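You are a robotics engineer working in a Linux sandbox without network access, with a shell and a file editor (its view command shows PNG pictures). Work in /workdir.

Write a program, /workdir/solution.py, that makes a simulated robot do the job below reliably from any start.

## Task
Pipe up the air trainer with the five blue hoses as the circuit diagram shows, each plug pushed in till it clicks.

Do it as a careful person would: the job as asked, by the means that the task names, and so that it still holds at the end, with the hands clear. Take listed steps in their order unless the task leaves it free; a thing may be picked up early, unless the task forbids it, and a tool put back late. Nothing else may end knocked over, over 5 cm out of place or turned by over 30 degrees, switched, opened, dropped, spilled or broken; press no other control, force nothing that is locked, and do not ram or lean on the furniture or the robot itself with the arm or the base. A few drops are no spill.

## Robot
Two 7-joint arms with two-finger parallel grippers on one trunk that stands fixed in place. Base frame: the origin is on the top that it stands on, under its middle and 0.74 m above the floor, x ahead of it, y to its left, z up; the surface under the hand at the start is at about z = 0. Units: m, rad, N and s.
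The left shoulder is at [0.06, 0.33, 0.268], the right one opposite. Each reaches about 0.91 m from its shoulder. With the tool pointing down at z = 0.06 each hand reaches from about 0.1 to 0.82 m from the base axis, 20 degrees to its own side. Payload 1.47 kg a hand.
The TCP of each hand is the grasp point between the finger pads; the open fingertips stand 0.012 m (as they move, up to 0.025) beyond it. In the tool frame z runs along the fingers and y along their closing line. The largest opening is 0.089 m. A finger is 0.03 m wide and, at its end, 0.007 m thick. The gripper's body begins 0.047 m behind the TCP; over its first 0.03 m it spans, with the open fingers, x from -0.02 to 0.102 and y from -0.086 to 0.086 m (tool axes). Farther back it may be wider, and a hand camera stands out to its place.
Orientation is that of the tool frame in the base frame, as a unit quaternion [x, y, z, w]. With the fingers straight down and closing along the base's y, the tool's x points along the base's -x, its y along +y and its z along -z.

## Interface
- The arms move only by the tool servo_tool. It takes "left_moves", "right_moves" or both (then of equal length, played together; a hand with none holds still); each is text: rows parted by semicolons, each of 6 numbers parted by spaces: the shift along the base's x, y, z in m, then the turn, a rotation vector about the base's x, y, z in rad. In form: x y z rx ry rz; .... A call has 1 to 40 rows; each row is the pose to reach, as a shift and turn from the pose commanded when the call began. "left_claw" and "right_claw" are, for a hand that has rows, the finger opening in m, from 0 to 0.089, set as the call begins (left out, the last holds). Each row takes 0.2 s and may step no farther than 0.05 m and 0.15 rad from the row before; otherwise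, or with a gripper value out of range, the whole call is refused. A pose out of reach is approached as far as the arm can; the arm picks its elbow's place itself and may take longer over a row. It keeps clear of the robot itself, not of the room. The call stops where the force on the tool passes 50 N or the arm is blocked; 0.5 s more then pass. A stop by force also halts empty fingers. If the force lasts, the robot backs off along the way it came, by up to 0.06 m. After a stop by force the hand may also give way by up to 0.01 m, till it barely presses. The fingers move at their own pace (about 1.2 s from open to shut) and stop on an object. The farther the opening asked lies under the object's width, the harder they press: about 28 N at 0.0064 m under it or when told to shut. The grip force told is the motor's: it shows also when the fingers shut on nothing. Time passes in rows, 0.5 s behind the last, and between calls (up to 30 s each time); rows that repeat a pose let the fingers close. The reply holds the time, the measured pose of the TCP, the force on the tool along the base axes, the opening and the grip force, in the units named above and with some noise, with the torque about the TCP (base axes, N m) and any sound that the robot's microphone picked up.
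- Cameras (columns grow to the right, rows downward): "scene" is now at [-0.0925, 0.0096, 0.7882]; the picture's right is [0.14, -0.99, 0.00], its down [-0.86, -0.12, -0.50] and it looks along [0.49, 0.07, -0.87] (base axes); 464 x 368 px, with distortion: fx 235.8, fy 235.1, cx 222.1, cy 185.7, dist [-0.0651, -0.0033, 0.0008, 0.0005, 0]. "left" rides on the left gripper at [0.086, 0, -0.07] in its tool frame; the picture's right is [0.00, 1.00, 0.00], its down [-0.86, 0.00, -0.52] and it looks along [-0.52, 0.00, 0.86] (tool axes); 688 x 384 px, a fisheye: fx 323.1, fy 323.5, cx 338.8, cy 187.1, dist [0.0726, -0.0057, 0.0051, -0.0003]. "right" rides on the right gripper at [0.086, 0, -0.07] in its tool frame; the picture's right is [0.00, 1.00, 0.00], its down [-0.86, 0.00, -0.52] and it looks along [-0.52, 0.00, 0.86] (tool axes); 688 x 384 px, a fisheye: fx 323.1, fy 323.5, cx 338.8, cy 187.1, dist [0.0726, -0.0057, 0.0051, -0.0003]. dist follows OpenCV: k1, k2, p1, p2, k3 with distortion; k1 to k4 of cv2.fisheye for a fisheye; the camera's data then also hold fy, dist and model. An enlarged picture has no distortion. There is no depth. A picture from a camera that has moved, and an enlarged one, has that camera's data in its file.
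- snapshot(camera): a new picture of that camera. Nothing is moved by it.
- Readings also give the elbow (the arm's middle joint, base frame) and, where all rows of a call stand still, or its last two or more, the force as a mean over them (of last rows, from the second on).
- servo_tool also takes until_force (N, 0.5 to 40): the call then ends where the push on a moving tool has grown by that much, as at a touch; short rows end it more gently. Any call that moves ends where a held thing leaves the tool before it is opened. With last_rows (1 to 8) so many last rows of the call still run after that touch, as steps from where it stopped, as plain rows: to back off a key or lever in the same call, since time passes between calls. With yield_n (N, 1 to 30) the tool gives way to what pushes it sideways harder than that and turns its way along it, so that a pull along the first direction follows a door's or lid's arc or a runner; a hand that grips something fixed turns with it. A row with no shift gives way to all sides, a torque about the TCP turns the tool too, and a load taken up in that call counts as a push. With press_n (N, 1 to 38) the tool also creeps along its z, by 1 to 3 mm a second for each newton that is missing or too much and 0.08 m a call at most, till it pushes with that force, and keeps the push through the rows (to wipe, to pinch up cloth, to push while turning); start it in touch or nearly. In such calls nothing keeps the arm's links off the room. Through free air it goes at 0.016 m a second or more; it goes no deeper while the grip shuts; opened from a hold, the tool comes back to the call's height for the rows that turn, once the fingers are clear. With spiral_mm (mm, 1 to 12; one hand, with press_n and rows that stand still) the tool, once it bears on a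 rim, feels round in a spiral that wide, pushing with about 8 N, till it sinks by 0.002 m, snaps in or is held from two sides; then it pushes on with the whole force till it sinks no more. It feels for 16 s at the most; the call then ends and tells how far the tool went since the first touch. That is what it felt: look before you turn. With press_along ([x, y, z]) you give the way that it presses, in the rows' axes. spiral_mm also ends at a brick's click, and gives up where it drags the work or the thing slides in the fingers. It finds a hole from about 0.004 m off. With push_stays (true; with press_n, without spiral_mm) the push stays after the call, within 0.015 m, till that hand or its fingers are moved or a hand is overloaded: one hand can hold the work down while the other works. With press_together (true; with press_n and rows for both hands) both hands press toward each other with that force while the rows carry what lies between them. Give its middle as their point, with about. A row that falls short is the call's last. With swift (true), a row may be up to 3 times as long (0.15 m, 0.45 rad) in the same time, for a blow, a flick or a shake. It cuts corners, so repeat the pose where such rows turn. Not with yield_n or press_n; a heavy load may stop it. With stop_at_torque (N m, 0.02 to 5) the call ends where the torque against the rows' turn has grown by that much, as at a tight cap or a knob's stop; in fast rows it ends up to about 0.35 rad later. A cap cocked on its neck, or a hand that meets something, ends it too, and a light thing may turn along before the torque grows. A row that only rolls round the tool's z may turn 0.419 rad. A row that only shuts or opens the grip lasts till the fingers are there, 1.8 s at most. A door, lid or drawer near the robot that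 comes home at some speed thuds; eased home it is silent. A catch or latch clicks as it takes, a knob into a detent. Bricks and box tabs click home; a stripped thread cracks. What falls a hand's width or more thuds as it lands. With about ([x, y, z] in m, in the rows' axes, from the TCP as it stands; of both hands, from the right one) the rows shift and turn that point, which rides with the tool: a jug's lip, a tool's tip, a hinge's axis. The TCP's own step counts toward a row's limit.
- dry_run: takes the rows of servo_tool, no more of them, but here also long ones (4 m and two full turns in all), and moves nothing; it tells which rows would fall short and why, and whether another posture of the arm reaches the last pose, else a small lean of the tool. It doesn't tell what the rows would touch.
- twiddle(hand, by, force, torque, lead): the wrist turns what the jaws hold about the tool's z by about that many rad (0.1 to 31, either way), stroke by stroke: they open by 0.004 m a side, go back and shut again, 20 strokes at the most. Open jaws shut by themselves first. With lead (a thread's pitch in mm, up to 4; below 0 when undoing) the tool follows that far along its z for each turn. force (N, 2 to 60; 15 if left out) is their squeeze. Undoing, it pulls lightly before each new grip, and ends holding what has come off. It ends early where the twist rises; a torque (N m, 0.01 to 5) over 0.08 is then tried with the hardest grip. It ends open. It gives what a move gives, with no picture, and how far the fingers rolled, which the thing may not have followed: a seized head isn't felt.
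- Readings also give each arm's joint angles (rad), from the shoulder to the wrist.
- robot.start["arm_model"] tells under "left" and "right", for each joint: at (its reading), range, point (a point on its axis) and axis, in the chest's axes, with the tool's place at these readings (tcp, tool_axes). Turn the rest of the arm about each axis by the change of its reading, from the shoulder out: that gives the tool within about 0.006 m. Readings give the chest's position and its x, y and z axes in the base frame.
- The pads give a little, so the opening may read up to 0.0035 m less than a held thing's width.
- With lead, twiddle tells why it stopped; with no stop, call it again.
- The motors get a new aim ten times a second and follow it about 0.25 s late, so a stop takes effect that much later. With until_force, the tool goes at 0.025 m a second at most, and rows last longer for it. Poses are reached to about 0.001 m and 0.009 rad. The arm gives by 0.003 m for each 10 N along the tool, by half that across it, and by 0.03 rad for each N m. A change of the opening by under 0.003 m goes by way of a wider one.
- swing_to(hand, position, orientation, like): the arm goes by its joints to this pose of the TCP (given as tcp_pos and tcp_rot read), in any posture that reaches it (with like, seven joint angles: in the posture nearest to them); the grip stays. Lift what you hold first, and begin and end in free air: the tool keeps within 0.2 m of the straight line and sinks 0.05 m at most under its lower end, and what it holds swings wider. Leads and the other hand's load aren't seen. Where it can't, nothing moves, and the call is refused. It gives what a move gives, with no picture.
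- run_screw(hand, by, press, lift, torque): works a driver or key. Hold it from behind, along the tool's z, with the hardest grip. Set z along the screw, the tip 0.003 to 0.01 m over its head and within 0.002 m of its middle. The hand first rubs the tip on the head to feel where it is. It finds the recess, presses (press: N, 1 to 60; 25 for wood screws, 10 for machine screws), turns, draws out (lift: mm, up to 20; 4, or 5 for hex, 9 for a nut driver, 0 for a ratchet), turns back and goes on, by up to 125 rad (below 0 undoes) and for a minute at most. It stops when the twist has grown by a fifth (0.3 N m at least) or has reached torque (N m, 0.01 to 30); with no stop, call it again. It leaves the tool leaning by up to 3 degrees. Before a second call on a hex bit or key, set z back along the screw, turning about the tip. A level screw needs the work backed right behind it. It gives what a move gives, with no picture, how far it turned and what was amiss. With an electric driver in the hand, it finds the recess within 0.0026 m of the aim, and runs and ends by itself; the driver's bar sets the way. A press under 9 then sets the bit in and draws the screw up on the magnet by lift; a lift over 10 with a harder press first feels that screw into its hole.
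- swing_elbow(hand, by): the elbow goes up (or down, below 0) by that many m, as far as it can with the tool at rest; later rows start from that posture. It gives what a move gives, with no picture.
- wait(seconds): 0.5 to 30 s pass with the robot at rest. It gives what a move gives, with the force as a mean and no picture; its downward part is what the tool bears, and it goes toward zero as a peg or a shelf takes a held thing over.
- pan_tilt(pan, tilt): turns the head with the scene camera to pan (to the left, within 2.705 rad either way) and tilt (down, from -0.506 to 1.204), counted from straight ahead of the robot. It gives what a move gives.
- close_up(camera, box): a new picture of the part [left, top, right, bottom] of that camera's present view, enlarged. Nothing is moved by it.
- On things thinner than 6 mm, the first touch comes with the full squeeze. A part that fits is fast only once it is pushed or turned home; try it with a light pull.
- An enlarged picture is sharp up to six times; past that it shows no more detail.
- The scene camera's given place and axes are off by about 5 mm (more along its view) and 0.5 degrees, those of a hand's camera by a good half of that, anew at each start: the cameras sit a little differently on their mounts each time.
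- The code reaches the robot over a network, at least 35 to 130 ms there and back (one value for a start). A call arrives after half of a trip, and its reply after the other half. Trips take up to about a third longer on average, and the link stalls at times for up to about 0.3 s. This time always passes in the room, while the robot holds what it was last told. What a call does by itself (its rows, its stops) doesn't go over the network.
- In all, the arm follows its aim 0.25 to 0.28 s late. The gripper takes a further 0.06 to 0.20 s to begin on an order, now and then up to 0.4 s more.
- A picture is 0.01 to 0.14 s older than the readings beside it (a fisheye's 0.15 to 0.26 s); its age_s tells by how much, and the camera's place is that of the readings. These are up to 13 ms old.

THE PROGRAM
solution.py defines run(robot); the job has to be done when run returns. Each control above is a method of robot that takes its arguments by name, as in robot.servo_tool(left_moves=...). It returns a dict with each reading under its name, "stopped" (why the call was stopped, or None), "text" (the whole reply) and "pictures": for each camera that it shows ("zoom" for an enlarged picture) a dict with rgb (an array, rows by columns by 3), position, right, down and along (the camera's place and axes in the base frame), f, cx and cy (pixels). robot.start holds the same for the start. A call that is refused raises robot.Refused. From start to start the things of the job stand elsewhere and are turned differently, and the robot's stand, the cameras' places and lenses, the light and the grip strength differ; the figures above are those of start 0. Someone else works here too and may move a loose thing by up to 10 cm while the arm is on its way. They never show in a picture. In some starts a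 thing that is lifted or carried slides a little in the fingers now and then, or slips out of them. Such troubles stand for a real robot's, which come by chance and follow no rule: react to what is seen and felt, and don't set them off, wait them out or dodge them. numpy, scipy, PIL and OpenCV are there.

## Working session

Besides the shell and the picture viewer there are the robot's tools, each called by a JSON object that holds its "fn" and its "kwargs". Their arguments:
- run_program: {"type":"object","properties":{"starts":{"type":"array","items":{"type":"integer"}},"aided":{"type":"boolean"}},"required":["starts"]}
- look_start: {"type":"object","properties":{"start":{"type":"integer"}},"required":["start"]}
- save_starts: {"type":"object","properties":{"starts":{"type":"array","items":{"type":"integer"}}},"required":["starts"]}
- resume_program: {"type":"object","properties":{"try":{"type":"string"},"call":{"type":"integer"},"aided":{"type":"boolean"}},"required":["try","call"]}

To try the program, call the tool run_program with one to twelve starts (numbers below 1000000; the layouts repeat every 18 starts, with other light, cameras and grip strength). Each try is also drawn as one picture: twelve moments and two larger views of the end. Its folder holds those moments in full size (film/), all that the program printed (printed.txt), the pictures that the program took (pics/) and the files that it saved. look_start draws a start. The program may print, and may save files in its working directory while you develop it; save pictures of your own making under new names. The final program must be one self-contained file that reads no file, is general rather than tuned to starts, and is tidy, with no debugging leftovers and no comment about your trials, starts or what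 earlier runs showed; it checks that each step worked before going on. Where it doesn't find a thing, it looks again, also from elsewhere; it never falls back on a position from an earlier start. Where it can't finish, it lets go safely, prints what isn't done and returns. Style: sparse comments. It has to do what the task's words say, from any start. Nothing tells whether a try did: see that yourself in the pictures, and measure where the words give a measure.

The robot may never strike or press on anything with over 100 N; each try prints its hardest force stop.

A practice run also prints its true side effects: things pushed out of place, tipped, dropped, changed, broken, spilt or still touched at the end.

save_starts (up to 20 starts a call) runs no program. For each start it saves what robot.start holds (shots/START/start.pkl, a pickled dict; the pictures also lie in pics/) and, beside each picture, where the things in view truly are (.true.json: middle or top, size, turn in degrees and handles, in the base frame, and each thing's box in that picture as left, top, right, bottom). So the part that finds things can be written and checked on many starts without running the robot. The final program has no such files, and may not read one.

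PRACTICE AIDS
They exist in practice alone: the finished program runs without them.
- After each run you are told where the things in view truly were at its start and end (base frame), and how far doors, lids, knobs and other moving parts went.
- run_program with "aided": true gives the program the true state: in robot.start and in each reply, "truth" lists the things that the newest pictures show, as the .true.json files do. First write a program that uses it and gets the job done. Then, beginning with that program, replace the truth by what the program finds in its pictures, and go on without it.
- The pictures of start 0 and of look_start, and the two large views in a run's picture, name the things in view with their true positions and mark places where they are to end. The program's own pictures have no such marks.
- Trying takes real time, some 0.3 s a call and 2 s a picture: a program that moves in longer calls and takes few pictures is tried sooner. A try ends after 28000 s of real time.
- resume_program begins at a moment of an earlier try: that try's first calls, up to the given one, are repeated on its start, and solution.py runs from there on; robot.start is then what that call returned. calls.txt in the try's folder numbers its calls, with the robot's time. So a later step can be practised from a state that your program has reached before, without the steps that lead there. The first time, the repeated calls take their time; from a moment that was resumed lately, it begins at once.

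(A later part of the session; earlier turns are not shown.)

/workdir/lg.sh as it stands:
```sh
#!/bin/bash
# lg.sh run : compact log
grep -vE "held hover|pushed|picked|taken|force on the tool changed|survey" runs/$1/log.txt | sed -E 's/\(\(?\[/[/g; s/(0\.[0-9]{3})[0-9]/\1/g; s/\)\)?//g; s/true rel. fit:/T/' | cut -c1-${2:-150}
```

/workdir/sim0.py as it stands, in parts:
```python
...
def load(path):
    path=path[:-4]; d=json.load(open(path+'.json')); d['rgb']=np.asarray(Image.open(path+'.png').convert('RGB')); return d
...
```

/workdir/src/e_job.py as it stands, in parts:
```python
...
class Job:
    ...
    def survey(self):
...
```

{"fn": "run_program", "kwargs": {"starts": [0,2,3,4,7,8,9,10,12,13,16,17], "aided": true}}

```text
start 0: the program ran to its end; ended at 970 s after 480 calls; force stops 0; side effects: none; picture: runs/024_start0/film.png
truly, at the start (base frame, m): air hose middle [0.314, 0.615, 0.003]; hose plug middle [0.211, 0.602, 0.006], turned 87.0 degrees; hose plug middle [0.213, 0.638, 0.006], turned -93.0 degrees; air hose middle [0.413, 0.539, 0.003]; hose plug middle [0.309, 0.538, 0.006], turned 81.0 degrees; hose plug middle [0.314, 0.573, 0.006], turned -99.0 degrees; air hose middle [0.345, -0.418, 0.003]; hose plug middle [0.238, -0.42, 0.006], turned 68.0 degrees; hose plug middle [0.252, -0.387, 0.006], turned -112.0 degrees; air hose middle [0.504, -0.419, 0.003]; hose plug middle [0.419, -0.479, 0.006], turned 115.0 degrees; hose plug middle [0.404, -0.446, 0.006], turned -67.0 degrees; air hose middle [0.582, -0.277, 0.003]; hose plug middle [0.602, -0.175, 0.006], turned -21.0 degrees; hose plug middle [0.635, -0.188, 0.006], turned 159.0 degrees; air trainer middle [0.329, 0.129, 0.029], turned -76.0 degrees
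truly, at the end (base frame, m): air hose middle [0.394, 0.12, 0.087]; hose plug middle [0.344, 0.065, 0.066], turned -63.0 degrees; hose plug middle [0.383, 0.224, 0.067], turned 166.0 degrees; air hose middle [0.413, 0.065, 0.083]; hose plug middle [0.418, 0.078, 0.066], turned -134.0 degrees; hose plug middle [0.356, 0.017, 0.066], turned -58.0 degrees; air hose middle [0.34, 0.209, 0.093]; hose plug middle [0.332, 0.114, 0.066], turned -136.0 degrees; hose plug middle [0.297, 0.26, 0.066], turned 59.0 degrees; air hose middle [0.232, 0.217, 0.1]; hose plug middle [0.249, 0.248, 0.066], turned 92.0 degrees; hose plug middle [0.244, 0.16, 0.066], turned -166.0 degrees; air hose middle [0.269, 0.169, 0.086]; hose plug middle [0.321, 0.163, 0.066], turned 91.0 degrees; hose plug middle [0.255, 0.116, 0.067], turned 162.0 degrees
truly, parts that move: red air button slides from 0 (shut) to 3 (open) mm: -0 at the start, -0 to -0 on the way, -0 at the end
All five hoses have clicked in at both ends.

start 2: the program ran to its end; ended at 927 s after 466 calls; force stops 0; side effects: none; picture: runs/024_start2/film.png
truly, at the start (base frame, m): air hose middle [0.34, 0.493, 0.003]; hose plug middle [0.234, 0.503, 0.006], turned 62.0 degrees; hose plug middle [0.251, 0.535, 0.006], turned -118.0 degrees; air hose middle [0.495, 0.386, 0.003]; hose plug middle [0.399, 0.425, 0.006], turned 58.0 degrees; hose plug middle [0.418, 0.456, 0.006], turned -129.0 degrees; air hose middle [0.272, -0.366, 0.003]; hose plug middle [0.193, -0.434, 0.006], turned 121.0 degrees; hose plug middle [0.174, -0.403, 0.006], turned -59.0 degrees; air hose middle [0.302, -0.548, 0.003]; hose plug middle [0.198, -0.55, 0.006], turned 81.0 degrees; hose plug middle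 [0.204, -0.514, 0.006], turned -99.0 degrees; air hose middle [0.455, -0.384, 0.003]; hose plug middle [0.498, -0.289, 0.006], turned -35.0 degrees; hose plug middle [0.528, -0.31, 0.006], turned 145.0 degrees; air trainer middle [0.316, 0.005, 0.029], turned -78.0 degrees
truly, at the end (base frame, m): air hose middle [0.377, 0.005, 0.079]; hose plug middle [0.33, -0.058, 0.066], turned -63.0 degrees; hose plug middle [0.372, 0.099, 0.066], turned 163.0 degrees; air hose middle [0.4, -0.06, 0.082]; hose plug middle [0.403, -0.047, 0.066], turned -138.0 degrees; hose plug middle [0.34, -0.107, 0.066], turned -57.0 degrees; air hose middle [0.322, 0.08, 0.083]; hose plug middle [0.287, 0.137, 0.066], turned -107.0 degrees; hose plug middle [0.319, -0.009, 0.066], turned 102.0 degrees; air hose middle [0.246, 0.055, 0.073]; hose plug middle [0.238, 0.126, 0.066], turned 62.0 degrees; hose plug middle [0.232, 0.038, 0.066], turned 163.0 degrees; air hose middle [0.249, 0.062, 0.104]; hose plug middle [0.308, 0.039, 0.066], turned -93.0 degrees; hose plug middle [0.241, -0.006, 0.066], turned 43.0 degrees
truly, parts that move: red air button slides from 0 (shut) to 3 (open) mm: -0 at the start, -0 to -0 on the way, -0 at the end
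All five hoses have clicked in at both ends.

start 3: the program ran to its end; ended at 1063 s after 541 calls; force stops 0; side effects: none; picture: runs/024_start3/film.png
truly, at the start (base frame, m): air hose middle [0.277, 0.558, 0.003]; hose plug middle [0.173, 0.568, 0.006], turned 75.0 degrees; hose plug middle [0.183, 0.603, 0.006], turned -106.0 degrees; air hose middle [0.383, 0.511, 0.004]; hose plug middle [0.279, 0.511, 0.006], turned 80.0 degrees; hose plug middle [0.285, 0.547, 0.006], turned 63.0 degrees; air hose middle [0.262, -0.314, 0.003]; hose plug middle [0.177, -0.374, 0.006], turned 116.0 degrees; hose plug middle [0.162, -0.342, 0.006], turned -64.0 degrees; air hose middle [0.366, -0.457, 0.003]; hose plug middle [0.262, -0.451, 0.006], turned 77.0 degrees; hose plug middle [0.27, -0.416, 0.006], turned -103.0 degrees; air hose middle [0.565, -0.358, 0.003]; hose plug middle [0.533, -0.259, 0.006], turned 8.0 degrees; hose plug middle [0.569, -0.254, 0.006], turned -172.0 degrees; air trainer middle [0.302, -0.006, 0.029], turned -88.0 degrees
truly, at the end (base frame, m): air hose middle [0.347, -0.135, 0.071]; hose plug middle [0.379, -0.073, 0.067], turned -85.0 degrees; hose plug middle [0.306, -0.121, 0.066], turned 123.0 degrees; air hose middle [0.325, 0.023, 0.092]; hose plug middle [0.304, -0.071, 0.066], turned 112.0 degrees; hose plug middle [0.373, 0.077, 0.066], turned 31.0 degrees; air hose middle [0.316, 0.061, 0.071]; hose plug middle [0.302, -0.021, 0.066], turned -59.0 degrees; hose plug middle [0.296, 0.129, 0.066], turned 51.0 degrees; air hose middle [0.243, 0.043, 0.102]; hose plug middle [0.3, 0.029, 0.066], turned 75.0 degrees; hose plug middle [0.236, 0.03, 0.056], turned -156.0 degrees; air hose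 middle [0.243, 0.055, 0.071]; hose plug middle [0.246, 0.127, 0.066], turned 50.0 degrees; hose plug middle [0.225, 0.041, 0.066], turned 152.0 degrees
truly, parts that move: red air button slides from 0 (shut) to 3 (open) mm: -0 at the start, -0 to -0 on the way, -0 at the end
main valve X - button valve A: the right hand ended 0.069 m and 0.00 rad short (stopped in row 3 (right hand): the force on the tool changed by as much as was asked; the commanded pose now lies on the row's line, as far along as the tool got)
All five hoses have clicked in at both ends.

start 4: the program ran to its end; ended at 976 s after 453 calls; force stops 0; side effects: none; picture: runs/024_start4/film.png
truly, at the start (base frame, m): air hose middle [0.408, 0.445, 0.003]; hose plug middle [0.308, 0.419, 0.006], turned -83.0 degrees; hose plug middle [0.304, 0.456, 0.006], turned -86.0 degrees; air hose middle [0.366, 0.394, 0.004]; hose plug middle [0.274, 0.344, 0.006], turned 109.0 degrees; hose plug middle [0.263, 0.378, 0.006], turned -69.0 degrees; air hose middle [0.234, -0.582, 0.004]; hose plug middle [0.14, -0.611, 0.006], turned 112.0 degrees; hose plug middle [0.127, -0.578, 0.006], turned -68.0 degrees; air hose middle [0.314, -0.533, 0.003]; hose plug middle [0.226, -0.59, 0.006], turned 114.0 degrees; hose plug middle [0.212, -0.557, 0.006], turned -67.0 degrees; air hose middle [0.491, -0.488, 0.003]; hose plug middle [0.5, -0.384, 0.006], turned -15.0 degrees; hose plug middle [0.535, -0.393, 0.006], turned 165.0 degrees; circuit diagram middle [0.551, -0.126, 0.133], turned -95.0 degrees
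truly, at the end (base frame, m): air hose middle [0.403, 0.431, 0.003]; hose plug middle [0.297, 0.411, 0.006], turned 50.0 degrees; hose plug middle [0.304, 0.456, 0.006], turned 93.0 degrees; air hose middle [0.366, 0.394, 0.004]; hose plug middle [0.274, 0.344, 0.006], turned 109.0 degrees; hose plug middle [0.263, 0.378, 0.006], turned -70.0 degrees; air hose middle [0.241, 0.014, 0.085]; hose plug middle [0.221, 0.042, 0.066], turned 72.0 degrees; air hose middle [0.279, -0.192, 0.059]; hose plug middle [0.277, -0.277, 0.006], turned 39.0 degrees; hose plug middle [0.209, -0.09, 0.066], turned -105.0 degrees; air hose middle [0.442, 0.365, 0.015]; hose plug middle [0.306, 0.27, 0.005], turned 125.0 degrees; hose plug middle [0.566, 0.406, 0.006], turned 3.0 degrees; red air button middle [0.211, -0.155, 0.052], slid to -0.0 (shut 0.0, open 0.003)
truly, parts that move: red air button slides from 0 (shut) to 3 (open) mm: -0 at the start, -0 to -0 on the way, -0 at the end
main valve X - button valve A: the left hand ended 0.022 m and 0.01 rad short (stopped in row 8 (left hand): the arm was blocked; the commanded pose is now the measured one)
main valve X - button valve A: the right fingers missed the hose
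main valve X - button valve A: the second hand missed the plug
main valve X - button valve A: the left hand ended 0.164 m and 0.01 rad short (stopped in row 10 (left hand): the held thing left the tool; the commanded pose is now the measured one)
main valve X - button valve A: the left hand ended 0.035 m and 0.01 rad short (stopped in row 11 (left hand): the arm was blocked (forearm on something outside); the commanded pose is now the measured one)
main valve X - button valve A: the hose's loose end is not in view
main valve X - button valve A: the hose's loose end is not in view
main valve X - button valve A: the hose's loose end is not in view
Not done (too many tries failed). Without a plug: cylinder A, cylinder B, supply P1, main valve X, main valve P, main valve A, main valve B.

start 7: the program ran to its end; ended at 997 s after 496 calls; force stops 0; side effects: none; picture: runs/024_start7/film.png
truly, at the start (base frame, m): air hose middle [0.221, 0.47, 0.003]; hose plug middle [0.128, 0.518, 0.006], turned 55.0 degrees; hose plug middle [0.15, 0.547, 0.006], turned 52.0 degrees; air hose middle [0.273, 0.466, 0.005]; hose plug middle [0.18, 0.424, 0.006], turned -75.0 degrees; hose plug middle [0.167, 0.455, 0.006], turned 90.0 degrees; air hose middle [0.184, -0.449, 0.003]; hose plug middle [0.08, -0.459, 0.006], turned 86.0 degrees; hose plug middle [0.083, -0.423, 0.006], turned -94.0 degrees; air hose middle [0.185, -0.579, 0.003]; hose plug middle [0.081, -0.584, 0.006], turned 83.0 degrees; hose plug middle [0.085, -0.548, 0.006], turned -97.0 degrees; air hose middle [0.461, -0.398, 0.003]; hose plug middle [0.453, -0.295, 0.006], turned -5.0 degrees; hose plug middle [0.489, -0.298, 0.006], turned 174.0 degrees; circuit diagram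 middle [0.503, -0.039, 0.133], turned -88.0 degrees
truly, at the end (base frame, m): air hose middle [0.226, -0.127, 0.071]; hose plug middle [0.269, -0.074, 0.066], turned -100.0 degrees; hose plug middle [0.187, -0.105, 0.066], turned 122.0 degrees; air hose middle [0.264, -0.024, 0.085]; hose plug middle [0.294, 0.074, 0.066], turned -40.0 degrees; hose plug middle [0.196, -0.056, 0.066], turned 117.0 degrees; air hose middle [0.205, 0.05, 0.102]; hose plug middle [0.23, 0.141, 0.066], turned 39.0 degrees; hose plug middle [0.205, -0.007, 0.066], turned 108.0 degrees; air hose middle [0.165, 0.08, 0.072]; hose plug middle [0.18, 0.149, 0.066], turned 39.0 degrees; hose plug middle [0.141, 0.07, 0.066], turned 140.0 degrees; air hose middle [0.157, 0.067, 0.089]; hose plug middle [0.134, 0.025, 0.066], turned -39.0 degrees; hose plug middle [0.213, 0.042, 0.066], turned -117.0 degrees
truly, parts that move: red air button slides from 0 (shut) to 3 (open) mm: -0 at the start, -0 to -0 on the way, -0 at the end
All five hoses have clicked in at both ends.

start 8: the program ran to its end; ended at 1040 s after 511 calls; force stops 0; side effects: none; picture: runs/024_start8/film.png
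truly, at the start (base frame, m): air hose middle [0.397, 0.512, 0.003]; hose plug middle [0.293, 0.511, 0.006], turned -101.0 degrees; hose plug middle [0.299, 0.547, 0.006], turned -100.0 degrees; air hose middle [0.25, 0.499, 0.003]; hose plug middle [0.166, 0.489, 0.006], turned 118.0 degrees; hose plug middle [0.149, 0.521, 0.006], turned -63.0 degrees; air hose middle [0.232, -0.457, 0.003]; hose plug middle [0.13, -0.475, 0.006], turned 90.0 degrees; hose plug middle [0.13, -0.439, 0.006], turned -90.0 degrees; air hose middle [0.377, -0.591, 0.003]; hose plug middle [0.273, -0.588, 0.006], turned 78.0 degrees; hose plug middle [0.281, -0.552, 0.006], turned 79.0 degrees; air hose middle [0.432, -0.411, 0.003]; hose plug middle [0.441, -0.307, 0.006], turned -15.0 degrees; hose plug middle [0.476, -0.317, 0.006], turned 165.0 degrees; circuit diagram middle [0.503, 0.025, 0.133], turned -85.0 degrees
truly, at the end (base frame, m): air hose middle [0.281, -0.017, 0.086]; hose plug middle [0.234, -0.078, 0.066], turned 123.0 degrees; hose plug middle [0.302, -0.024, 0.066], turned 38.0 degrees; air hose middle [0.278, 0.039, 0.085]; hose plug middle [0.227, -0.028, 0.066], turned 117.0 degrees; hose plug middle [0.282, 0.125, 0.066], turned 128.0 degrees; air hose middle [0.203, 0.071, 0.103]; hose plug middle [0.221, 0.021, 0.066], turned -25.0 degrees; hose plug middle [0.201, 0.17, 0.066], turned -123.0 degrees; air hose middle [0.153, 0.088, 0.074]; hose plug middle [0.151, 0.163, 0.066], turned 52.0 degrees; hose plug middle [0.138, 0.076, 0.066], turned 158.0 degrees; air hose middle [0.151, 0.096, 0.107]; hose plug middle [0.144, 0.031, 0.066], turned -144.0 degrees; hose plug middle [0.214, 0.07, 0.066], turned 65.0 degrees
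truly, parts that move: red air button slides from 0 (shut) to 3 (open) mm: -0 at the start, -0 to -0 on the way, -0 at the end
All five hoses have clicked in at both ends.

start 9: the program ran to its end; ended at 939 s after 481 calls; force stops 0; side effects: none; picture: runs/024_start9/film.png
truly, at the start (base frame, m): air hose middle [0.385, 0.603, 0.003]; hose plug middle [0.288, 0.565, 0.006], turned 102.0 degrees; hose plug middle [0.281, 0.6, 0.006], turned -78.0 degrees; air hose middle [0.325, 0.514, 0.003]; hose plug middle [0.221, 0.51, 0.006], turned 82.0 degrees; hose plug middle [0.226, 0.546, 0.006], turned -98.0 degrees; air hose middle [0.243, -0.445, 0.008]; hose plug middle [0.139, -0.432, 0.006], turned 70.0 degrees; hose plug middle [0.151, -0.398, 0.006], turned 71.0 degrees; air hose middle [0.326, -0.414, 0.003]; hose plug middle [0.234, -0.462, 0.006], turned 107.0 degrees; hose plug middle [0.223, -0.428, 0.006], turned -77.0 degrees; air hose middle [0.54, -0.346, 0.003]; hose plug middle [0.512, -0.246, 0.006], turned 6.0 degrees; hose plug middle [0.548, -0.242, 0.006], turned -174.0 degrees; circuit diagram middle [0.55, 0.012, 0.133], turned -93.0 degrees
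truly, at the end (base frame, m): air hose middle [0.264, -0.081, 0.069]; hose plug middle [0.217, -0.064, 0.066], turned -63.0 degrees; hose plug middle [0.299, -0.034, 0.067], turned 50.0 degrees; air hose middle [0.296, 0.017, 0.084]; hose plug middle [0.226, -0.015, 0.066], turned -63.0 degrees; hose plug middle [0.326, 0.114, 0.066], turned 140.0 degrees; air hose middle [0.264, 0.107, 0.079]; hose plug middle [0.262, 0.181, 0.066], turned -145.0 degrees; hose plug middle [0.235, 0.034, 0.066], turned 80.0 degrees; air hose middle [0.195, 0.122, 0.072]; hose plug middle [0.213, 0.19, 0.066], turned 40.0 degrees; hose plug middle [0.173, 0.111, 0.066], turned 141.0 degrees; air hose middle [0.187, 0.125, 0.101]; hose plug middle [0.165, 0.067, 0.066], turned -161.0 degrees; hose plug middle [0.244, 0.083, 0.066], turned 63.0 degrees
truly, parts that move: red air button slides from 0 (shut) to 3 (open) mm: -0 at the start, -0 to -0 on the way, -0 at the end
All five hoses have clicked in at both ends.

start 10: the program ran to its end; ended at 862 s after 458 calls; force stops 0; side effects: none; picture: runs/024_start10/film.png
truly, at the start (base frame, m): air hose middle [0.472, 0.588, 0.004]; hose plug middle [0.372, 0.562, 0.006], turned -79.0 degrees; hose plug middle [0.368, 0.597, 0.006], turned -85.0 degrees; air hose middle [0.37, 0.542, 0.003]; hose plug middle [0.277, 0.497, 0.006], turned 106.0 degrees; hose plug middle [0.267, 0.532, 0.006], turned -74.0 degrees; air hose middle [0.415, -0.361, 0.003]; hose plug middle [0.34, -0.434, 0.006], turned 125.0 degrees; hose plug middle [0.32, -0.404, 0.006], turned -56.0 degrees; air hose middle [0.327, -0.47, 0.003]; hose plug middle [0.243, -0.52, 0.006], turned 127.0 degrees; hose plug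 middle [0.222, -0.491, 0.006], turned -54.0 degrees; air hose middle [0.546, -0.398, 0.003]; hose plug middle [0.51, -0.3, 0.006], turned 10.0 degrees; hose plug middle [0.546, -0.294, 0.006], turned -170.0 degrees; air trainer middle [0.309, 0.051, 0.029], turned -74.0 degrees
truly, at the end (base frame, m): air hose middle [0.399, -0.007, 0.082]; hose plug middle [0.4, 0.004, 0.066], turned -131.0 degrees; hose plug middle [0.341, -0.06, 0.066], turned -52.0 degrees; air hose middle [0.374, 0.045, 0.086]; hose plug middle [0.327, -0.012, 0.066], turned -63.0 degrees; hose plug middle [0.359, 0.148, 0.066], turned 166.0 degrees; air hose middle [0.245, 0.125, 0.067]; hose plug middle [0.223, 0.078, 0.066], turned -48.0 degrees; hose plug middle [0.223, 0.166, 0.066], turned 62.0 degrees; air hose middle [0.287, 0.086, 0.105]; hose plug middle [0.271, 0.18, 0.066], turned 63.0 degrees; hose plug middle [0.313, 0.036, 0.066], turned 166.0 degrees; air hose middle [0.224, 0.094, 0.111]; hose plug middle [0.236, 0.035, 0.066], turned -134.0 degrees; hose plug middle [0.299, 0.084, 0.066], turned 87.0 degrees
truly, parts that move: red air button slides from 0 (shut) to 3 (open) mm: -0 at the start, -0 to -0 on the way, -0 at the end
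cylinder B - main valve B: the right hand ended 0.011 m and 0.01 rad short (stopped in row 7 (right hand): the held thing left the tool; the commanded pose is now the measured one)
All five hoses have clicked in at both ends.

start 12: the program ran to its end; ended at 805 s after 389 calls; force stops 0; side effects: none; picture: runs/024_start12/film.png
truly, at the start (base frame, m): air hose middle [0.463, 0.453, 0.003]; hose plug middle [0.359, 0.461, 0.006], turned 76.0 degrees; hose plug middle [0.368, 0.496, 0.006], turned -105.0 degrees; air hose middle [0.37, 0.394, 0.003]; hose plug middle [0.269, 0.419, 0.006], turned 67.0 degrees; hose plug middle [0.283, 0.452, 0.006], turned -114.0 degrees; air hose middle [0.291, -0.494, 0.005]; hose plug middle [0.186, -0.515, 0.006], turned -88.0 degrees; hose plug middle [0.194, -0.436, 0.006], turned -111.0 degrees; air hose middle [0.281, -0.531, 0.003]; hose plug middle [0.211, -0.605, 0.006], turned 121.0 degrees; hose plug middle [0.178, -0.568, 0.006], turned -61.0 degrees; air hose middle [0.569, -0.502, 0.003]; hose plug middle [0.504, -0.421, 0.006], turned 29.0 degrees; hose plug middle [0.535, -0.404, 0.006], turned -151.0 degrees; air trainer middle [0.327, -0.03, 0.029], turned -105.0 degrees
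truly, at the end (base frame, m): air hose middle [0.463, 0.453, 0.003]; hose plug middle [0.359, 0.461, 0.006], turned 76.0 degrees; hose plug middle [0.368, 0.496, 0.006], turned -105.0 degrees; air hose middle [0.31, -0.172, 0.041]; hose plug middle [0.185, -0.174, 0.005], turned 78.0 degrees; hose plug middle [0.31, -0.092, 0.066], turned -86.0 degrees; air hose middle [0.34, 0.014, 0.086]; air hose middle [0.291, 0.049, 0.073]; air hose middle [0.283, 0.052, 0.105]
truly, parts that move: red air button slides from 0 (shut) to 3 (open) mm: -0 at the start, -0 to -0 on the way, -0 at the end
cylinder A - main valve A: no hose lies within reach
cylinder A - main valve A: no hose lies within reach
cylinder A - main valve A: no hose lies within reach
cylinder A - main valve A: no hose lies within reach
cylinder A - main valve A: no hose lies within reach
cylinder A - main valve A: no hose lies within reach
cylinder A - main valve A: no hose lies within reach
cylinder A - main valve A: no hose lies within reach
Not done (too many tries failed). Without a plug: cylinder A, cylinder B, main valve B.

start 13: the program ran to its end; ended at 970 s after 484 calls; force stops 0; side effects: none; picture: runs/024_start13/film.png
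truly, at the start (base frame, m): air hose middle [0.539, 0.578, 0.003]; hose plug middle [0.435, 0.57, 0.006], turned 84.0 degrees; hose plug middle [0.438, 0.606, 0.006], turned -96.0 degrees; air hose middle [0.467, 0.475, 0.003]; hose plug middle [0.363, 0.483, 0.006], turned 76.0 degrees; hose plug middle [0.372, 0.518, 0.006], turned -104.0 degrees; air hose middle [0.373, -0.443, 0.003]; hose plug middle [0.27, -0.457, 0.006], turned 88.0 degrees; hose plug middle [0.272, -0.421, 0.006], turned -92.0 degrees; air hose middle [0.475, -0.472, 0.004]; hose plug middle [0.383, -0.525, 0.006], turned 110.0 degrees; hose plug middle [0.374, -0.487, 0.006], turned 104.0 degrees; air hose middle [0.612, -0.323, 0.003]; hose plug middle [0.588, -0.221, 0.006], turned 4.0 degrees; hose plug middle [0.624, -0.219, 0.006], turned -176.0 degrees; circuit diagram middle [0.6, 0.034, 0.133], turned -94.0 degrees
truly, at the end (base frame, m): air hose middle [0.358, 0.023, 0.075]; hose plug middle [0.311, -0.026, 0.066], turned 117.0 degrees; hose plug middle [0.392, 0.009, 0.066], turned 23.0 degrees; air hose middle [0.361, 0.106, 0.08]; hose plug middle [0.413, 0.157, 0.066], turned -158.0 degrees; hose plug middle [0.318, 0.024, 0.066], turned -80.0 degrees; air hose middle [0.24, 0.227, 0.093]; hose plug middle [0.297, 0.229, 0.066], turned 99.0 degrees; hose plug middle [0.26, 0.148, 0.066], turned 52.0 degrees; air hose middle [0.272, 0.16, 0.094]; hose plug middle [0.254, 0.104, 0.066], turned 170.0 degrees; hose plug middle [0.332, 0.123, 0.066], turned 93.0 degrees; air hose middle [0.342, 0.139, 0.072]; hose plug middle [0.325, 0.073, 0.066], turned -98.0 degrees; hose plug middle [0.346, 0.222, 0.066], turned -147.0 degrees
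truly, parts that move: red air button slides from 0 (shut) to 3 (open) mm: -0 at the start, -0 to -0 on the way, -0 at the end
main valve X - button valve A: the left hand ended 0.005 m and 0.01 rad short (stopped in row 7 (left hand): the held thing left the tool; the commanded pose is now the measured one)
All five hoses have clicked in at both ends.

start 16: the program ran to its end; ended at 936 s after 456 calls; force stops 0; side effects: none; picture: runs/024_start16/film.png
truly, at the start (base frame, m): air hose middle [0.415, 0.602, 0.003]; hose plug middle [0.317, 0.566, 0.006], turned 101.0 degrees; hose plug middle [0.31, 0.601, 0.006], turned -79.0 degrees; air hose middle [0.467, 0.458, 0.003]; hose plug middle [0.365, 0.478, 0.006], turned 69.0 degrees; hose plug middle [0.378, 0.512, 0.006], turned -111.0 degrees; air hose middle [0.347, -0.381, 0.003]; hose plug middle [0.264, -0.444, 0.006], turned 117.0 degrees; hose plug middle [0.247, -0.412, 0.006], turned -63.0 degrees; air hose middle [0.359, -0.537, 0.003]; hose plug middle [0.255, -0.53, 0.006], turned 76.0 degrees; hose plug middle [0.263, -0.495, 0.006], turned -104.0 degrees; air hose middle [0.485, -0.332, 0.003]; hose plug middle [0.497, -0.228, 0.006], turned -16.0 degrees; hose plug middle [0.532, -0.238, 0.006], turned 164.0 degrees; circuit diagram middle [0.61, 0.047, 0.133], turned -92.0 degrees
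truly, at the end (base frame, m): air hose middle [0.331, -0.014, 0.078]; hose plug middle [0.297, -0.075, 0.066], turned 128.0 degrees; hose plug middle [0.369, -0.025, 0.066], turned 37.0 degrees; air hose middle [0.314, 0.067, 0.093]; hose plug middle [0.359, 0.125, 0.066], turned -145.0 degrees; hose plug middle [0.294, -0.025, 0.066], turned -68.0 degrees; air hose middle [0.276, 0.077, 0.101]; hose plug middle [0.28, 0.174, 0.066], turned 41.0 degrees; hose plug middle [0.291, 0.025, 0.066], turned 141.0 degrees; air hose middle [0.239, 0.129, 0.069]; hose plug middle [0.211, 0.084, 0.066], turned -76.0 degrees; hose plug middle [0.23, 0.171, 0.066], turned 51.0 degrees; air hose middle [0.234, 0.084, 0.074]; hose plug middle [0.287, 0.075, 0.066], turned 75.0 degrees; hose plug middle [0.214, 0.04, 0.066], turned 154.0 degrees
truly, parts that move: red air button slides from 0 (shut) to 3 (open) mm: -0 at the start, -0 to -0 on the way, -0 at the end
All five hoses have clicked in at both ends.

start 17: the program ran to its end; ended at 326 s after 167 calls; force stops 0; side effects: pressed on wallx- with the arm or base; picture: runs/024_start17/film.png
truly, at the start (base frame, m): air hose middle [0.335, 0.557, 0.003]; hose plug middle [0.241, 0.513, 0.006], turned -76.0 degrees; hose plug middle [0.231, 0.547, 0.006], turned -75.0 degrees; air hose middle [0.253, 0.492, 0.003]; hose plug middle [0.168, 0.49, 0.006], turned 113.0 degrees; hose plug middle [0.154, 0.523, 0.006], turned -66.0 degrees; air hose middle [0.228, -0.409, 0.003]; hose plug middle [0.131, -0.447, 0.006], turned 101.0 degrees; hose plug middle [0.124, -0.411, 0.006], turned -79.0 degrees; air hose middle [0.369, -0.532, 0.003]; hose plug middle [0.277, -0.58, 0.006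], turned 107.0 degrees; hose plug middle [0.266, -0.545, 0.006], turned -73.0 degrees; air hose middle [0.475, -0.406, 0.003]; hose plug middle [0.456, -0.304, 0.006], turned 1.0 degrees; hose plug middle [0.492, -0.303, 0.006], turned -180.0 degrees; circuit diagram middle [0.504, 0.006, 0.133], turned -88.0 degrees
truly, at the end (base frame, m): air hose middle [0.335, 0.557, 0.003]; hose plug middle [0.241, 0.513, 0.006], turned -76.0 degrees; hose plug middle [0.231, 0.547, 0.006], turned -75.0 degrees; air hose middle [0.253, 0.492, 0.003]; hose plug middle [0.168, 0.49, 0.006], turned 113.0 degrees; hose plug middle [0.154, 0.523, 0.006], turned -66.0 degrees; air hose middle [0.227, -0.407, 0.003]; hose plug middle [0.131, -0.447, 0.006], turned 102.0 degrees; hose plug middle [0.124, -0.411, 0.006], turned -79.0 degrees; air hose middle [0.123, 0.15, 0.04]; hose plug middle [0.243, 0.213, 0.005], turned -66.0 degrees; hose plug middle [0.134, 0.087, 0.066], turned 85.0 degrees; air hose middle [0.475, -0.406, 0.003]; hose plug middle [0.456, -0.304, 0.006], turned 1.0 degrees; hose plug middle [0.492, -0.303, 0.006], turned -180.0 degrees
truly, parts that move: red air button slides from 0 (shut) to 3 (open) mm: -0 at the start, -0 to -0 on the way, -0 at the end
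supply P2 - button valve P: the left hand ended 0.129 m and 1.38 rad short (stopped in row 1 (left hand): the arm was blocked (forearm on something outside); the commanded pose is now the measured one)
supply P2 - button valve P: the left hand ended 0.131 m and 1.38 rad short (stopped in row 1 (left hand): the arm was blocked (forearm on something outside); the commanded pose is now the measured one)
supply P2 - button valve P: the left hand ended 0.130 m and 1.38 rad short (stopped in row 1 (left hand): the arm was blocked (forearm on something outside); the commanded pose is now the measured one)
supply P2 - button valve P: the left hand ended 0.130 m and 1.37 rad short (stopped in row 1 (left hand): the arm was blocked (forearm on something outside); the commanded pose is now the measured one)
supply P2 - button valve P: the left hand ended 0.130 m and 1.37 rad short (stopped in row 1 (left hand): the arm was blocked (forearm on something outside); the commanded pose is now the measured one)
supply P2 - button valve P: the left hand ended 0.130 m and 1.37 rad short (stopped in row 1 (left hand): the arm was blocked (forearm on something outside); the commanded pose is now the measured one)
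supply P2 - button valve P: the left hand ended 0.128 m and 1.38 rad short (stopped in row 1 (left hand): the arm was blocked (forearm on something outside); the commanded pose is now the measured one)
supply P2 - button valve P: the left hand ended 0.128 m and 1.38 rad short (stopped in row 1 (left hand): the arm was blocked (forearm on something outside); the commanded pose is now the measured one)
Not done (too many tries failed). Without a plug: cylinder A, cylinder B, supply P1, main valve X, main valve P, main valve A, main valve B, button valve P, button valve A.
```

```bash
cd /workdir; ./lg.sh 024_start3 200 | sed -n 8,40p; echo; ./lg.sh 024_start17 220 | head -30; echo; grep -h "loose end" runs/024*/log.txt | grep -v TROU| awk '{printf "%.3f/%.2f ", $5,$6}'
```

```text
#71 held before [-1.3392 -0. 0.111] -0. 1.7723 T [0.035 0.195 0.034], 60, 59.9674
#88 insert supply P2 True [-0.000 -0.001 0.008] [0.1 1.3 -0.1]
#94 loose end 1 0.222 0.525
#98 pick left [0.372 0.309] [0.372 0.311], 82.387, False
#109 held before [-0.328 0. -1.6496] 0.209 1.757 T [-0.378 -0.293 0.311], 60, 60.037
#123 insert button valve P True [0.000 0.000 0.007] [1.2 0.8 0.]
#132 scan left 288 [0.182 0.604], 164, 70, 0, [0.173 0.569], 164, 70, 0, [0.284 0.548], 171, 69, 1, [0.278 0.513], 170, 69, 1
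#136 scan right 257 [0.270 -0.417], 168, 69, 0, [0.262 -0.452], 169, 69, 0, [0.177 -0.375], -154, 42, 0, [0.162 -0.342], -154, 20, 0
#136 pinch right [0.432 -0.483 0.024] [0. 0. -1.] 0.1 0.181
#143 lane [0.47 -0.426 0.] 90. 0.09
#155 scan right 260 [0.177 -0.374], -154, 42, 0, [0.560 -0.403], -68, 70, 0, [0.434 -0.433], -85, 70, 0, [0.162 -0.342], -154, 20, 0
#159 pick right [0.560 -0.403] [0.561 -0.402], -67.9396, False
#163 approach left main valve X 1.3 0.31 0. 0.074
#170 held before [1.4725 0. -0.547] -0.318 1.5832 T [0.433 0.418 0.329], 61, 60.772
#186 insert main valve X True [-0. 0.000 0.007] [0.5 -0.1 0.3]
#192 loose end 1 0.256 0.329
#196 pick left [0.356 0.279] [0.356 0.276], 91.5792, False
#207 held before [1.2967 0. 0.111] 10.444 1.6766 T [0.020 -0.134 0.402], 50, 49.6858
#220 insert button valve A True [0.001 -0.000 0.009] [-0.2 3.2 -0.7]
#225     servo_tool 440.2 None (heard: pop
#232 scan left 296 [0.183 0.603], 165, 70, 0, [0.173 0.569], 164, 70, 0, [0.285 0.547], 171, 69, 1, [0.278 0.512], 170, 69, 1
#236 scan right 114 [0.178 -0.374], -155, 42, 0, [0.162 -0.342], -154, 20, 0
#236 pinch right [0.323 -0.311 0.024] [0. 0. -1.] 1.3 0.161
#243 lane [0.44 -0.426 0.] 90. 0.09
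#255 scan right 147 [0.418 -0.432], -87, 70, 0, [0.509 -0.376], -67, 70, 0
#259 pick right [0.418 -0.432] [0.418 -0.431], -87.3123, False
#263 approach left supply P1 0.9 0.25 0. 0.08
#270 held before [-0.282 0. -1.3028] 0.426 1.6932 T [0.539 0.194 0.475], 61, 59.9662
#287     servo_tool 573.8 stopped in row 4 (left hand: it sank and bears again, or is held from (heard: snap
#287 insert supply P1 True [0.001 0.000 0.007] [0. -0.3 1.4]
#293 loose end 1 0.204 -0.193
#297 pick left [0.418 0.293] [0.417 0.293], 41.4307, False
#308 held before [1.0564 0. -0.346] -0.528 1.6707 T [-0.595 0.052 0.716], 61, 60.777

#33 scan left 247 [0.232 0.548], -165, 69, 1, [0.169 0.491], -158, 70, 0, [0.155 0.524], -158, 69, 0, [0.241 0.513], -165, 69, 1
#37 scan right 442 [0.267 -0.546], -160, 69, 0, [0.492 -0.305], 88, 69, 0, [0.277 -0.580], -160, 69, 0, [0.456 -0.305], 88, 69, 0, [0.124 -0.412], -169, 70, 0, [0.131 -0.447], -168, 70, 0
#41 pick right [0.267 -0.546] [0.267 -0.544], -162.2741, False
#45 approach left supply P2 0.8 0.25 0.7 0.078
#52 held before [1.0564 0. -0.149] -0.426 1.8882 T [0.085 -0.274 -0.436], 61, 60.502
#68 insert supply P2 True [-0.000 0.000 0.008] [1.2 1.1 1.8]
#74 refused swing_to it found no way there; nothing moved
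#77     servo_tool 159.6 stopped in row 1 (left hand: the arm was blocked (forearm on somethin (
#77 TROUBLE the left hand ended 0.129 m and 1.38 rad short (stopped in row 1 (left hand: the arm was blocked (forearm on something outside; the commanded pose i
#85 refused swing_to it found no way there; nothing moved
#88     servo_tool 182. stopped in row 1 (left hand: the arm was blocked (forearm on somethin (
#88 TROUBLE the left hand ended 0.131 m and 1.38 rad short (stopped in row 1 (left hand: the arm was blocked (forearm on something outside; the commanded pose i
#96 refused swing_to it found no way there; nothing moved
#99     servo_tool 204.4 stopped in row 1 (left hand: the arm was blocked (forearm on somethin (
#99 TROUBLE the left hand ended 0.130 m and 1.38 rad short (stopped in row 1 (left hand: the arm was blocked (forearm on something outside; the commanded pose i
#107 refused swing_to it found no way there; nothing moved
#110     servo_tool 226.6 stopped in row 1 (left hand: the arm was blocked (forearm on somethin (
#110 TROUBLE the left hand ended 0.130 m and 1.37 rad short (stopped in row 1 (left hand: the arm was blocked (forearm on something outside; the commanded pose i
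#118 refused swing_to it found no way there; nothing moved
#121     servo_tool 249.2 stopped in row 1 (left hand: the arm was blocked (forearm on somethin (
#121 TROUBLE the left hand ended 0.130 m and 1.37 rad short (stopped in row 1 (left hand: the arm was blocked (forearm on something outside; the commanded pose i
#129 refused swing_to it found no way there; nothing moved
#132     servo_tool 271.6 stopped in row 1 (left hand: the arm was blocked (forearm on somethin (
#132 TROUBLE the left hand ended 0.130 m and 1.37 rad short (stopped in row 1 (left hand: the arm was blocked (forearm on something outside; the commanded pose i
#140 refused swing_to it found no way there; nothing moved
#143     servo_tool 294.7 stopped in row 1 (left hand: the arm was blocked (forearm on somethin (
#143 TROUBLE the left hand ended 0.128 m and 1.38 rad short (stopped in row 1 (left hand: the arm was blocked (forearm on something outside; the commanded pose i
#151 refused swing_to it found no way there; nothing moved
#154     servo_tool 317. stopped in row 1 (left hand: the arm was blocked (forearm on somethin (
#154 TROUBLE the left hand ended 0.128 m and 1.38 rad short (stopped in row 1 (left hand: the arm was blocked (forearm on something outside; the commanded pose i

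0.180/0.70 0.280/-0.10 0.243/0.43 0.214/-0.78 0.233/0.35 0.209/-0.61 0.205/-0.15 0.268/-0.23 0.212/0.85 0.228/0.41 0.221/-0.62 0.217/-0.70 0.213/0.56 0.238/-0.40 0.215/0.44 0.148/-1.84 0.149/-1.84 0.149/-1.82 0.149/-1.85 0.149/-1.85 0.149/-1.83 0.149/-1.85 0.149/-1.82 0.210/-0.03 0.252/-0.32 0.247/-0.44 0.205/0.14 0.233/-0.51 0.216/-0.57 0.206/-0.15 0.252/0.30 0.209/0.47 0.238/-0.34 0.205/-0.43 0.213/0.53 0.260/-0.26 0.186/-0.04 0.238/-0.06 0.207/-0.59 0.222/0.53 0.256/0.33 0.205/-0.19 0.244/-0.16 0.208/-0.01 0.207/-0.11 0.247/-1.60 0.212/0.56 0.262/0.22 0.216/0.58 0.258/0.06 0.212/-0.02 0.211/0.50 0.275/-0.03 0.257/-0.24 0.205/0.61 0.234/0.32 0.215/-0.57 0.221/0.72 0.261/-0.35 0.212/-0.10 0.247/0.19 0.204/0.14 
```

```bash
cd /workdir && ./lg.sh 024_start4 230 | sed -n 1,70p; echo; ./lg.sh 024_start12 200 | tail -32 | head -14
```

```text
#34 scan left 318 [0.263 0.377], -159, 70, 0, [0.305 0.455], -177, 69, 0, [0.308 0.419], -177, 69, 0, [0.275 0.344], -161, 70, 0
#38 scan right 414 [0.536 -0.395], 74, 70, 0, [0.501 -0.386], 74, 70, 0, [0.213 -0.557], -157, 69, 1, [0.127 -0.577], -158, 70, 0, [0.141 -0.611], -158, 69, 0, [0.227 -0.590], -156, 69, 1
#42 pick right [0.127 -0.577] [0.127 -0.577], -159.8325, False
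#46 approach left supply P2 0.9 0.25 0.35 0.08
#53 held before [0.728 -0. -0.200] 0.108 1.7257 T [0.183 0.653 0.326], 60, 60.053
#68     servo_tool 137.8 stopped in row 4 (left hand: it sank and bears again, or is held from (heard: snap
#68 insert supply P2 True [0.000 0.002 0.009] [-0.6 -1.5 0.1]
#74 loose end 1 0.207 -0.114
#78 pick left [0.354 0.201] [0.353 0.201], 42.861, False
#89 held before [0.877 0. -0.693] 4.9355 1.6083 T [-0.599 -0.603 -0.106], 56, 55.3777
#103 insert button valve P True [-0.000 -0.000 0.007] [-0.4 -0.2 0.3]
#112 scan left 312 [0.305 0.455], -177, 69, 0, [0.274 0.344], -162, 70, 0, [0.263 0.377], -160, 70, 0, [0.308 0.418], -177, 69, 0
#116 scan right 285 [0.226 -0.588], -159, 69, 0, [0.535 -0.396], 74, 70, 0, [0.500 -0.387], 74, 69, 0, [0.212 -0.556], -156, 69, 0
#120 pick right [0.226 -0.588] [0.226 -0.588], -159.5722, False
#124 approach left main valve X 1.4 0.31 0. 0.074
#131 held before [-0.266 0. -0.422] -2.522 1.7657 T [0.069 0.210 0.051], 63, 62.7424
#140     servo_tool 270.3 stopped in row 8 (left hand: the arm was blocked; the commanded pose  (
#140 TROUBLE the left hand ended 0.022 m and 0.01 rad short (stopped in row 8 (left hand: the arm was blocked; the commanded pose is now the measured one
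#141 lane [0.53 0.332 0.] 210. 0.09
#154 scan left 452 [0.304 0.455], -178, 69, 0, [0.275 0.343], -161, 70, 0, [0.263 0.377], -160, 70, 0, [0.308 0.418], -177, 69, 0, [0.534 0.347], 37, 67, 0
#158 scan right 150 [0.536 -0.396], 73, 70, 0, [0.501 -0.386], 74, 70, 0
#158 pinch right [0.473 -0.559 0.024] [0. 0. -1.] 0. 0.191
#163 TROUBLE the right fingers missed the hose
#171 scan left 448 [0.304 0.455], -178, 69, 0, [0.263 0.377], -160, 70, 0, [0.534 0.347], 35, 67, 0, [0.274 0.344], -162, 70, 0, [0.308 0.418], -177, 69, 0
#175 scan right 158 [0.535 -0.41], 82, 70, 0, [0.495 -0.396], 67, 69, 0
#175 pinch right [0.470 -0.566 0.024] [0. 0. -1.] 0. 0.191
#182 lane [0.32 -0.477 0.] 0. 0.09
#194 scan right 139 [0.312 -0.432], 176, 69, 1, [0.314 -0.523], -177, 69, 0
#198 pick right [0.314 -0.523] [0.314 -0.522], -177.7549, False
#202 approach left main valve X 1.3 0.31 0. 0.032
#209 held before [1.6058 0. 0.569] -3.5153 1.6786 T [0.184 -0.240 -0.327], 64, 63.8465
#212 TROUBLE the second hand missed the plug
#218 lane [0.2 -0.567 0.] 30. 0.09
#231 scan right 123 [0.152 -0.603], -140, 70, 0, [0.450 -0.427], 28, 70, 0
#235 scan left 467 [0.304 0.456], -177, 69, 0, [0.263 0.378], -160, 70, 0, [0.274 0.344], -162, 70, 0, [0.308 0.419], -177, 69, 0, [0.535 0.348], 36, 67, 0
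#239 pick left [0.308 0.419] [0.307 0.419], -177.4267, False
#243     servo_tool 500.1 stopped in row 10 (left hand: the held thing left the tool; the comma (heard: thud
#243 TROUBLE the left hand ended 0.164 m and 0.01 rad short (stopped in row 10 (left hand: the held thing left the tool; the commanded pose is now the measured on
#251 scan left 445 [0.304 0.457], -179, 78, 0, [0.263 0.378], -160, 70, 0, [0.274 0.345], -162, 75, 0, [0.298 0.411], 178, 61, 1, [0.534 0.348], 36, 67, 0
#255 scan right 124 [0.450 -0.427], 28, 70, 0, [0.153 -0.603], -140, 70, 0
#259 pick right [0.450 -0.427] [0.448 -0.426], 28.4585, False
#263 approach left main valve X 1.5 0.28 0. 0.032
#270 held before [1.7128 -0. 0.346] 9.133 1.5603 T [-0.122 -0.349 -0.625], 52, 50.986
#280     servo_tool 583.3 stopped in row 11 (left hand: the arm was blocked (forearm on somethi (
#280 TROUBLE the left hand ended 0.035 m and 0.01 rad short (stopped in row 11 (left hand: the arm was blocked (forearm on something outside; the commanded pose 
#281 lane [0.32 0.272 0.] 30. 0.030
#294 scan right 0 (
#298 scan left 615 [0.305 0.270], -145, 70, 1, [0.304 0.455], -178, 78, 0, [0.275 0.344], -162, 70, 0, [0.263 0.378], -159, 70, 0, [0.566 0.403], 91, 6, 0, [0.535 0.347], 36, 68, 1, [0.297 0.411], 178, 69, 1
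#302 pick left [0.305 0.270] [0.306 0.270], -144.7398, True
#306 scan left 624 [0.305 0.270], -145, 67, 1, [0.304 0.455], -179, 78, 0, [0.263 0.378], -160, 70, 0, [0.274 0.344], -163, 76, 0, [0.566 0.403], 91, 6, 0, [0.298 0.410], 178, 69, 1, [0.535 0.347], 37, 68, 1
#310 pick left [0.298 0.410] [0.298 0.410], 177.5167, True
#314 scan left 608 [0.303 0.456], -178, 78, 0, [0.305 0.270], -145, 67, 1, [0.274 0.344], -162, 70, 0, [0.263 0.378], -161, 70, 0, [0.565 0.403], 92, 6, 0, [0.297 0.410], 177, 61, 1, [0.534 0.347], 36, 69, 1
#318 pick left [0.534 0.347] [0.535 0.349], 37.4063, True
#322 scan left 619 [0.304 0.455], -179, 77, 0, [0.305 0.27], -145, 70, 1, [0.263 0.377], -160, 70, 0, [0.565 0.402], 91, 6, 0, [0.274 0.343], -161, 75, 0, [0.298 0.409], 177, 61, 1, [0.534 0.346], 36, 68, 1
#322 pinch left [0.420 0.200 0.024] [0. 0. -1.] 0. 0.191
#329 lane [0.44 0.212 0.] 30. 0.09
#341 scan left 639 [0.305 0.456], -179, 69, 0, [0.567 0.403], 91, 6, 0, [0.306 0.270], -146, 67, 0, [0.275 0.344], -162, 70, 0, [0.412 0.250], -154, 72, 0, [0.512 0.185], -37, 74, 0, [0.264 0.378], -160, 70, 0, [0.298 0.410], 179,
#345 pick left [0.412 0.250] [0.412 0.251], -155.2368, False
#349 approach right button valve A -1.1 0.31 0. 0.062
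#356 held before [-0. 0. -2.1074] -0.318 1.6272 T [-0.479 -0.153 -0.024], 61, 60.551
#373     servo_tool 806.6 stopped in row 4 (right hand: it sank and bears again, or is held fro (heard: snap
#373 insert button valve A True [0.000 -0.001 0.007] [0.4 0.3 1.]
#391 TROUBLE the hose's loose end is not in view
#399 loose end 1 0.247 -1.5966
#399 pinch right [0.334 -0.290 0.024] [0. 0. -1.] 4. 0.055
#428 TROUBLE the hose's loose end is not in view
#448 TROUBLE the hose's loose end is not in view
#448 GIVE UP too many tries failed

#215 pick right [0.461 -0.364] [0.465 -0.363], 29.5097, False
#219 approach left supply P1 1. 0.25 0. 0.08
#226 held before [-1.0988 0. -0.457] 0.101 1.8311 T [0.281 0.252 -0.110], 60, 60.197
#242     servo_tool 495.8 None (heard: snap
#243 insert supply P1 True [0.001 0.000 0.007] [2.3 0.7 0.5]
#249 loose end 1 0.215 0.436
#253 pick left [0.470 0.286] [0.470 0.287], 83.1402, False
#264 held before [-0.789 0. -0.509] 0.846 1.7642 T [-0.513 -0.193 -0.466], 60, 59.4464
#278 insert main valve P True [-0.000 0.000 0.009] [0.3 -0.2 0.5]
#287 scan right 0 (
#291 scan left 325 [0.358 0.462], 165, 69, 0, [0.282 0.452], 156, 69, 0, [0.366 0.497], 166, 69, 0, [0.268 0.419], 157, 69, 0
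#295 pick left [0.282 0.452] [0.283 0.451], 156.8287, False
#299 approach right main valve A -1.5 0.28 0. 0.077
#306 held before [0.221 0. 0.311] -0.675 1.5932 T [0.700 -0.24 -0.378], 61, 60.921
```

```bash
cd /workdir && sed -n 138,143p runs/024_start4/calls.txt; sed -n 72,82p runs/024_start17/calls.txt; sed -n 218,228p runs/024_start3/calls.txt; grep -E "^#(21[0-9]|22[0-9]) " runs/024_start3/log.txt | cut -c1-200; for f in runs/024*/log.txt; do grep -E "approach|loose end [0-9]" $f | awk '/approach/{a=$(NF-2); w=$(NF-1); n=1; next} n{printf "%s,%.1f:%.3f/%.2f\n", a, w, $5,$6; n=0}'; done | sort | xargs; python3 -c "
import pickle
for s in (4,17): print(pickle.load(open(f'runs/024_start{s}/survey.pkl','rb'))['table'])"
```

```text
138 265.8 s swing_to
139 268.3 s swing_to
140 270.3 s servo_tool
141 271.3 s servo_tool
142 275.0 s swing_to
143 276.6 s servo_tool
72 149.1 s swing_to
73 150.2 s wait
74 150.2 s snapshot
75 155.8 s servo_tool
76 157.0 s swing_to
77 159.6 s servo_tool
78 160.9 s servo_tool
79 162.3 s servo_tool
80 163.2 s servo_tool
81 164.4 s servo_tool
82 168.5 s swing_to
218 429.0 s servo_tool
219 431.4 s servo_tool
220 433.2 s servo_tool
221 434.5 s servo_tool
222 436.8 s servo_tool
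223 437.8 s servo_tool
224 439.1 s servo_tool
225 440.2 s servo_tool
226 441.6 s servo_tool
227 445.5 s swing_to
228 445.6 s snapshot
#210 taken 0.0119 [0.8838 -0.3397 -1.803]
#219     servo_tool 431.4 stopped in row 9 (right hand): the force on the tool changed by as muc (heard: snap)
#219 pushed button valve A [0.0012 -0.0002 0.01]
#220     servo_tool 433.2 stopped in row 6 (right hand): the force on the tool changed by as muc ()
#220 insert button valve A True [0.0013 -0.0002 0.0099] [-0.2 3.2 -0.7]
#222     servo_tool 436.8 stopped in row 3 (right hand): the force on the tool changed by as muc ()
#222 TROUBLE the right hand ended 0.069 m and 0.00 rad short (stopped in row 3 (right hand): the force on the tool changed by as much as was asked; the commanded p
#224     servo_tool 439.1 stopped in row 1 (right hand): the force on the tool changed by as muc ()
#225     servo_tool 440.2 None (heard: pop)
0.22,0.0:0.180/0.70 0.22,0.0:0.186/-0.04 0.25,-0.0:0.210/-0.03 0.25,0.0:0.204/0.14 0.25,0.0:0.205/-0.15 0.25,0.0:0.205/-0.19 0.25,0.0:0.205/-0.43 0.25,0.0:0.205/0.14 0.25,0.0:0.205/0.61 0.25,0.0:0.206/-0.15 0.25,0.0:0.207/-0.59 0.25,0.0:0.208/-0.01 0.25,0.0:0.209/-0.61 0.25,0.0:0.209/0.47 0.25,0.0:0.211/0.50 0.25,0.0:0.212/-0.02 0.25,0.0:0.212/-0.10 0.25,0.0:0.212/0.56 0.25,0.0:0.212/0.85 0.25,0.0:0.213/0.53 0.25,0.0:0.213/0.56 0.25,0.0:0.215/-0.57 0.25,0.0:0.215/0.44 0.25,0.0:0.216/-0.57 0.25,0.0:0.216/0.58 0.25,0.0:0.221/-0.62 0.25,0.0:0.221/0.72 0.25,0.0:0.222/0.53 0.25,0.3:0.207/-0.11 0.28,-0.0:0.238/-0.40 0.28,0.0:0.148/-1.84 0.28,0.0:0.228/0.41 0.28,0.0:0.233/-0.51 0.28,0.0:0.233/0.35 0.28,0.0:0.234/0.32 0.28,0.0:0.238/-0.06 0.28,0.0:0.238/-0.34 0.28,0.0:0.243/0.43 0.28,0.0:0.244/-0.16 0.28,0.0:0.252/-0.32 0.28,0.3:0.214/-0.78 0.31,0.0:0.247/-1.60 0.31,0.0:0.247/0.19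 0.31,0.0:0.252/0.30 0.31,0.0:0.256/0.33 0.31,0.0:0.257/-0.24 0.31,0.0:0.258/0.06 0.31,0.0:0.260/-0.26 0.31,0.0:0.261/-0.35 0.31,0.0:0.262/0.22 0.31,0.0:0.268/-0.23
[np.float64(-0.11028800000000005), np.float64(0.6859999999999999), np.float64(-0.704), np.float64(0.488)]
[np.float64(-0.17000000000000004), np.float64(0.626), np.float64(-0.604), np.float64(0.58)]
```

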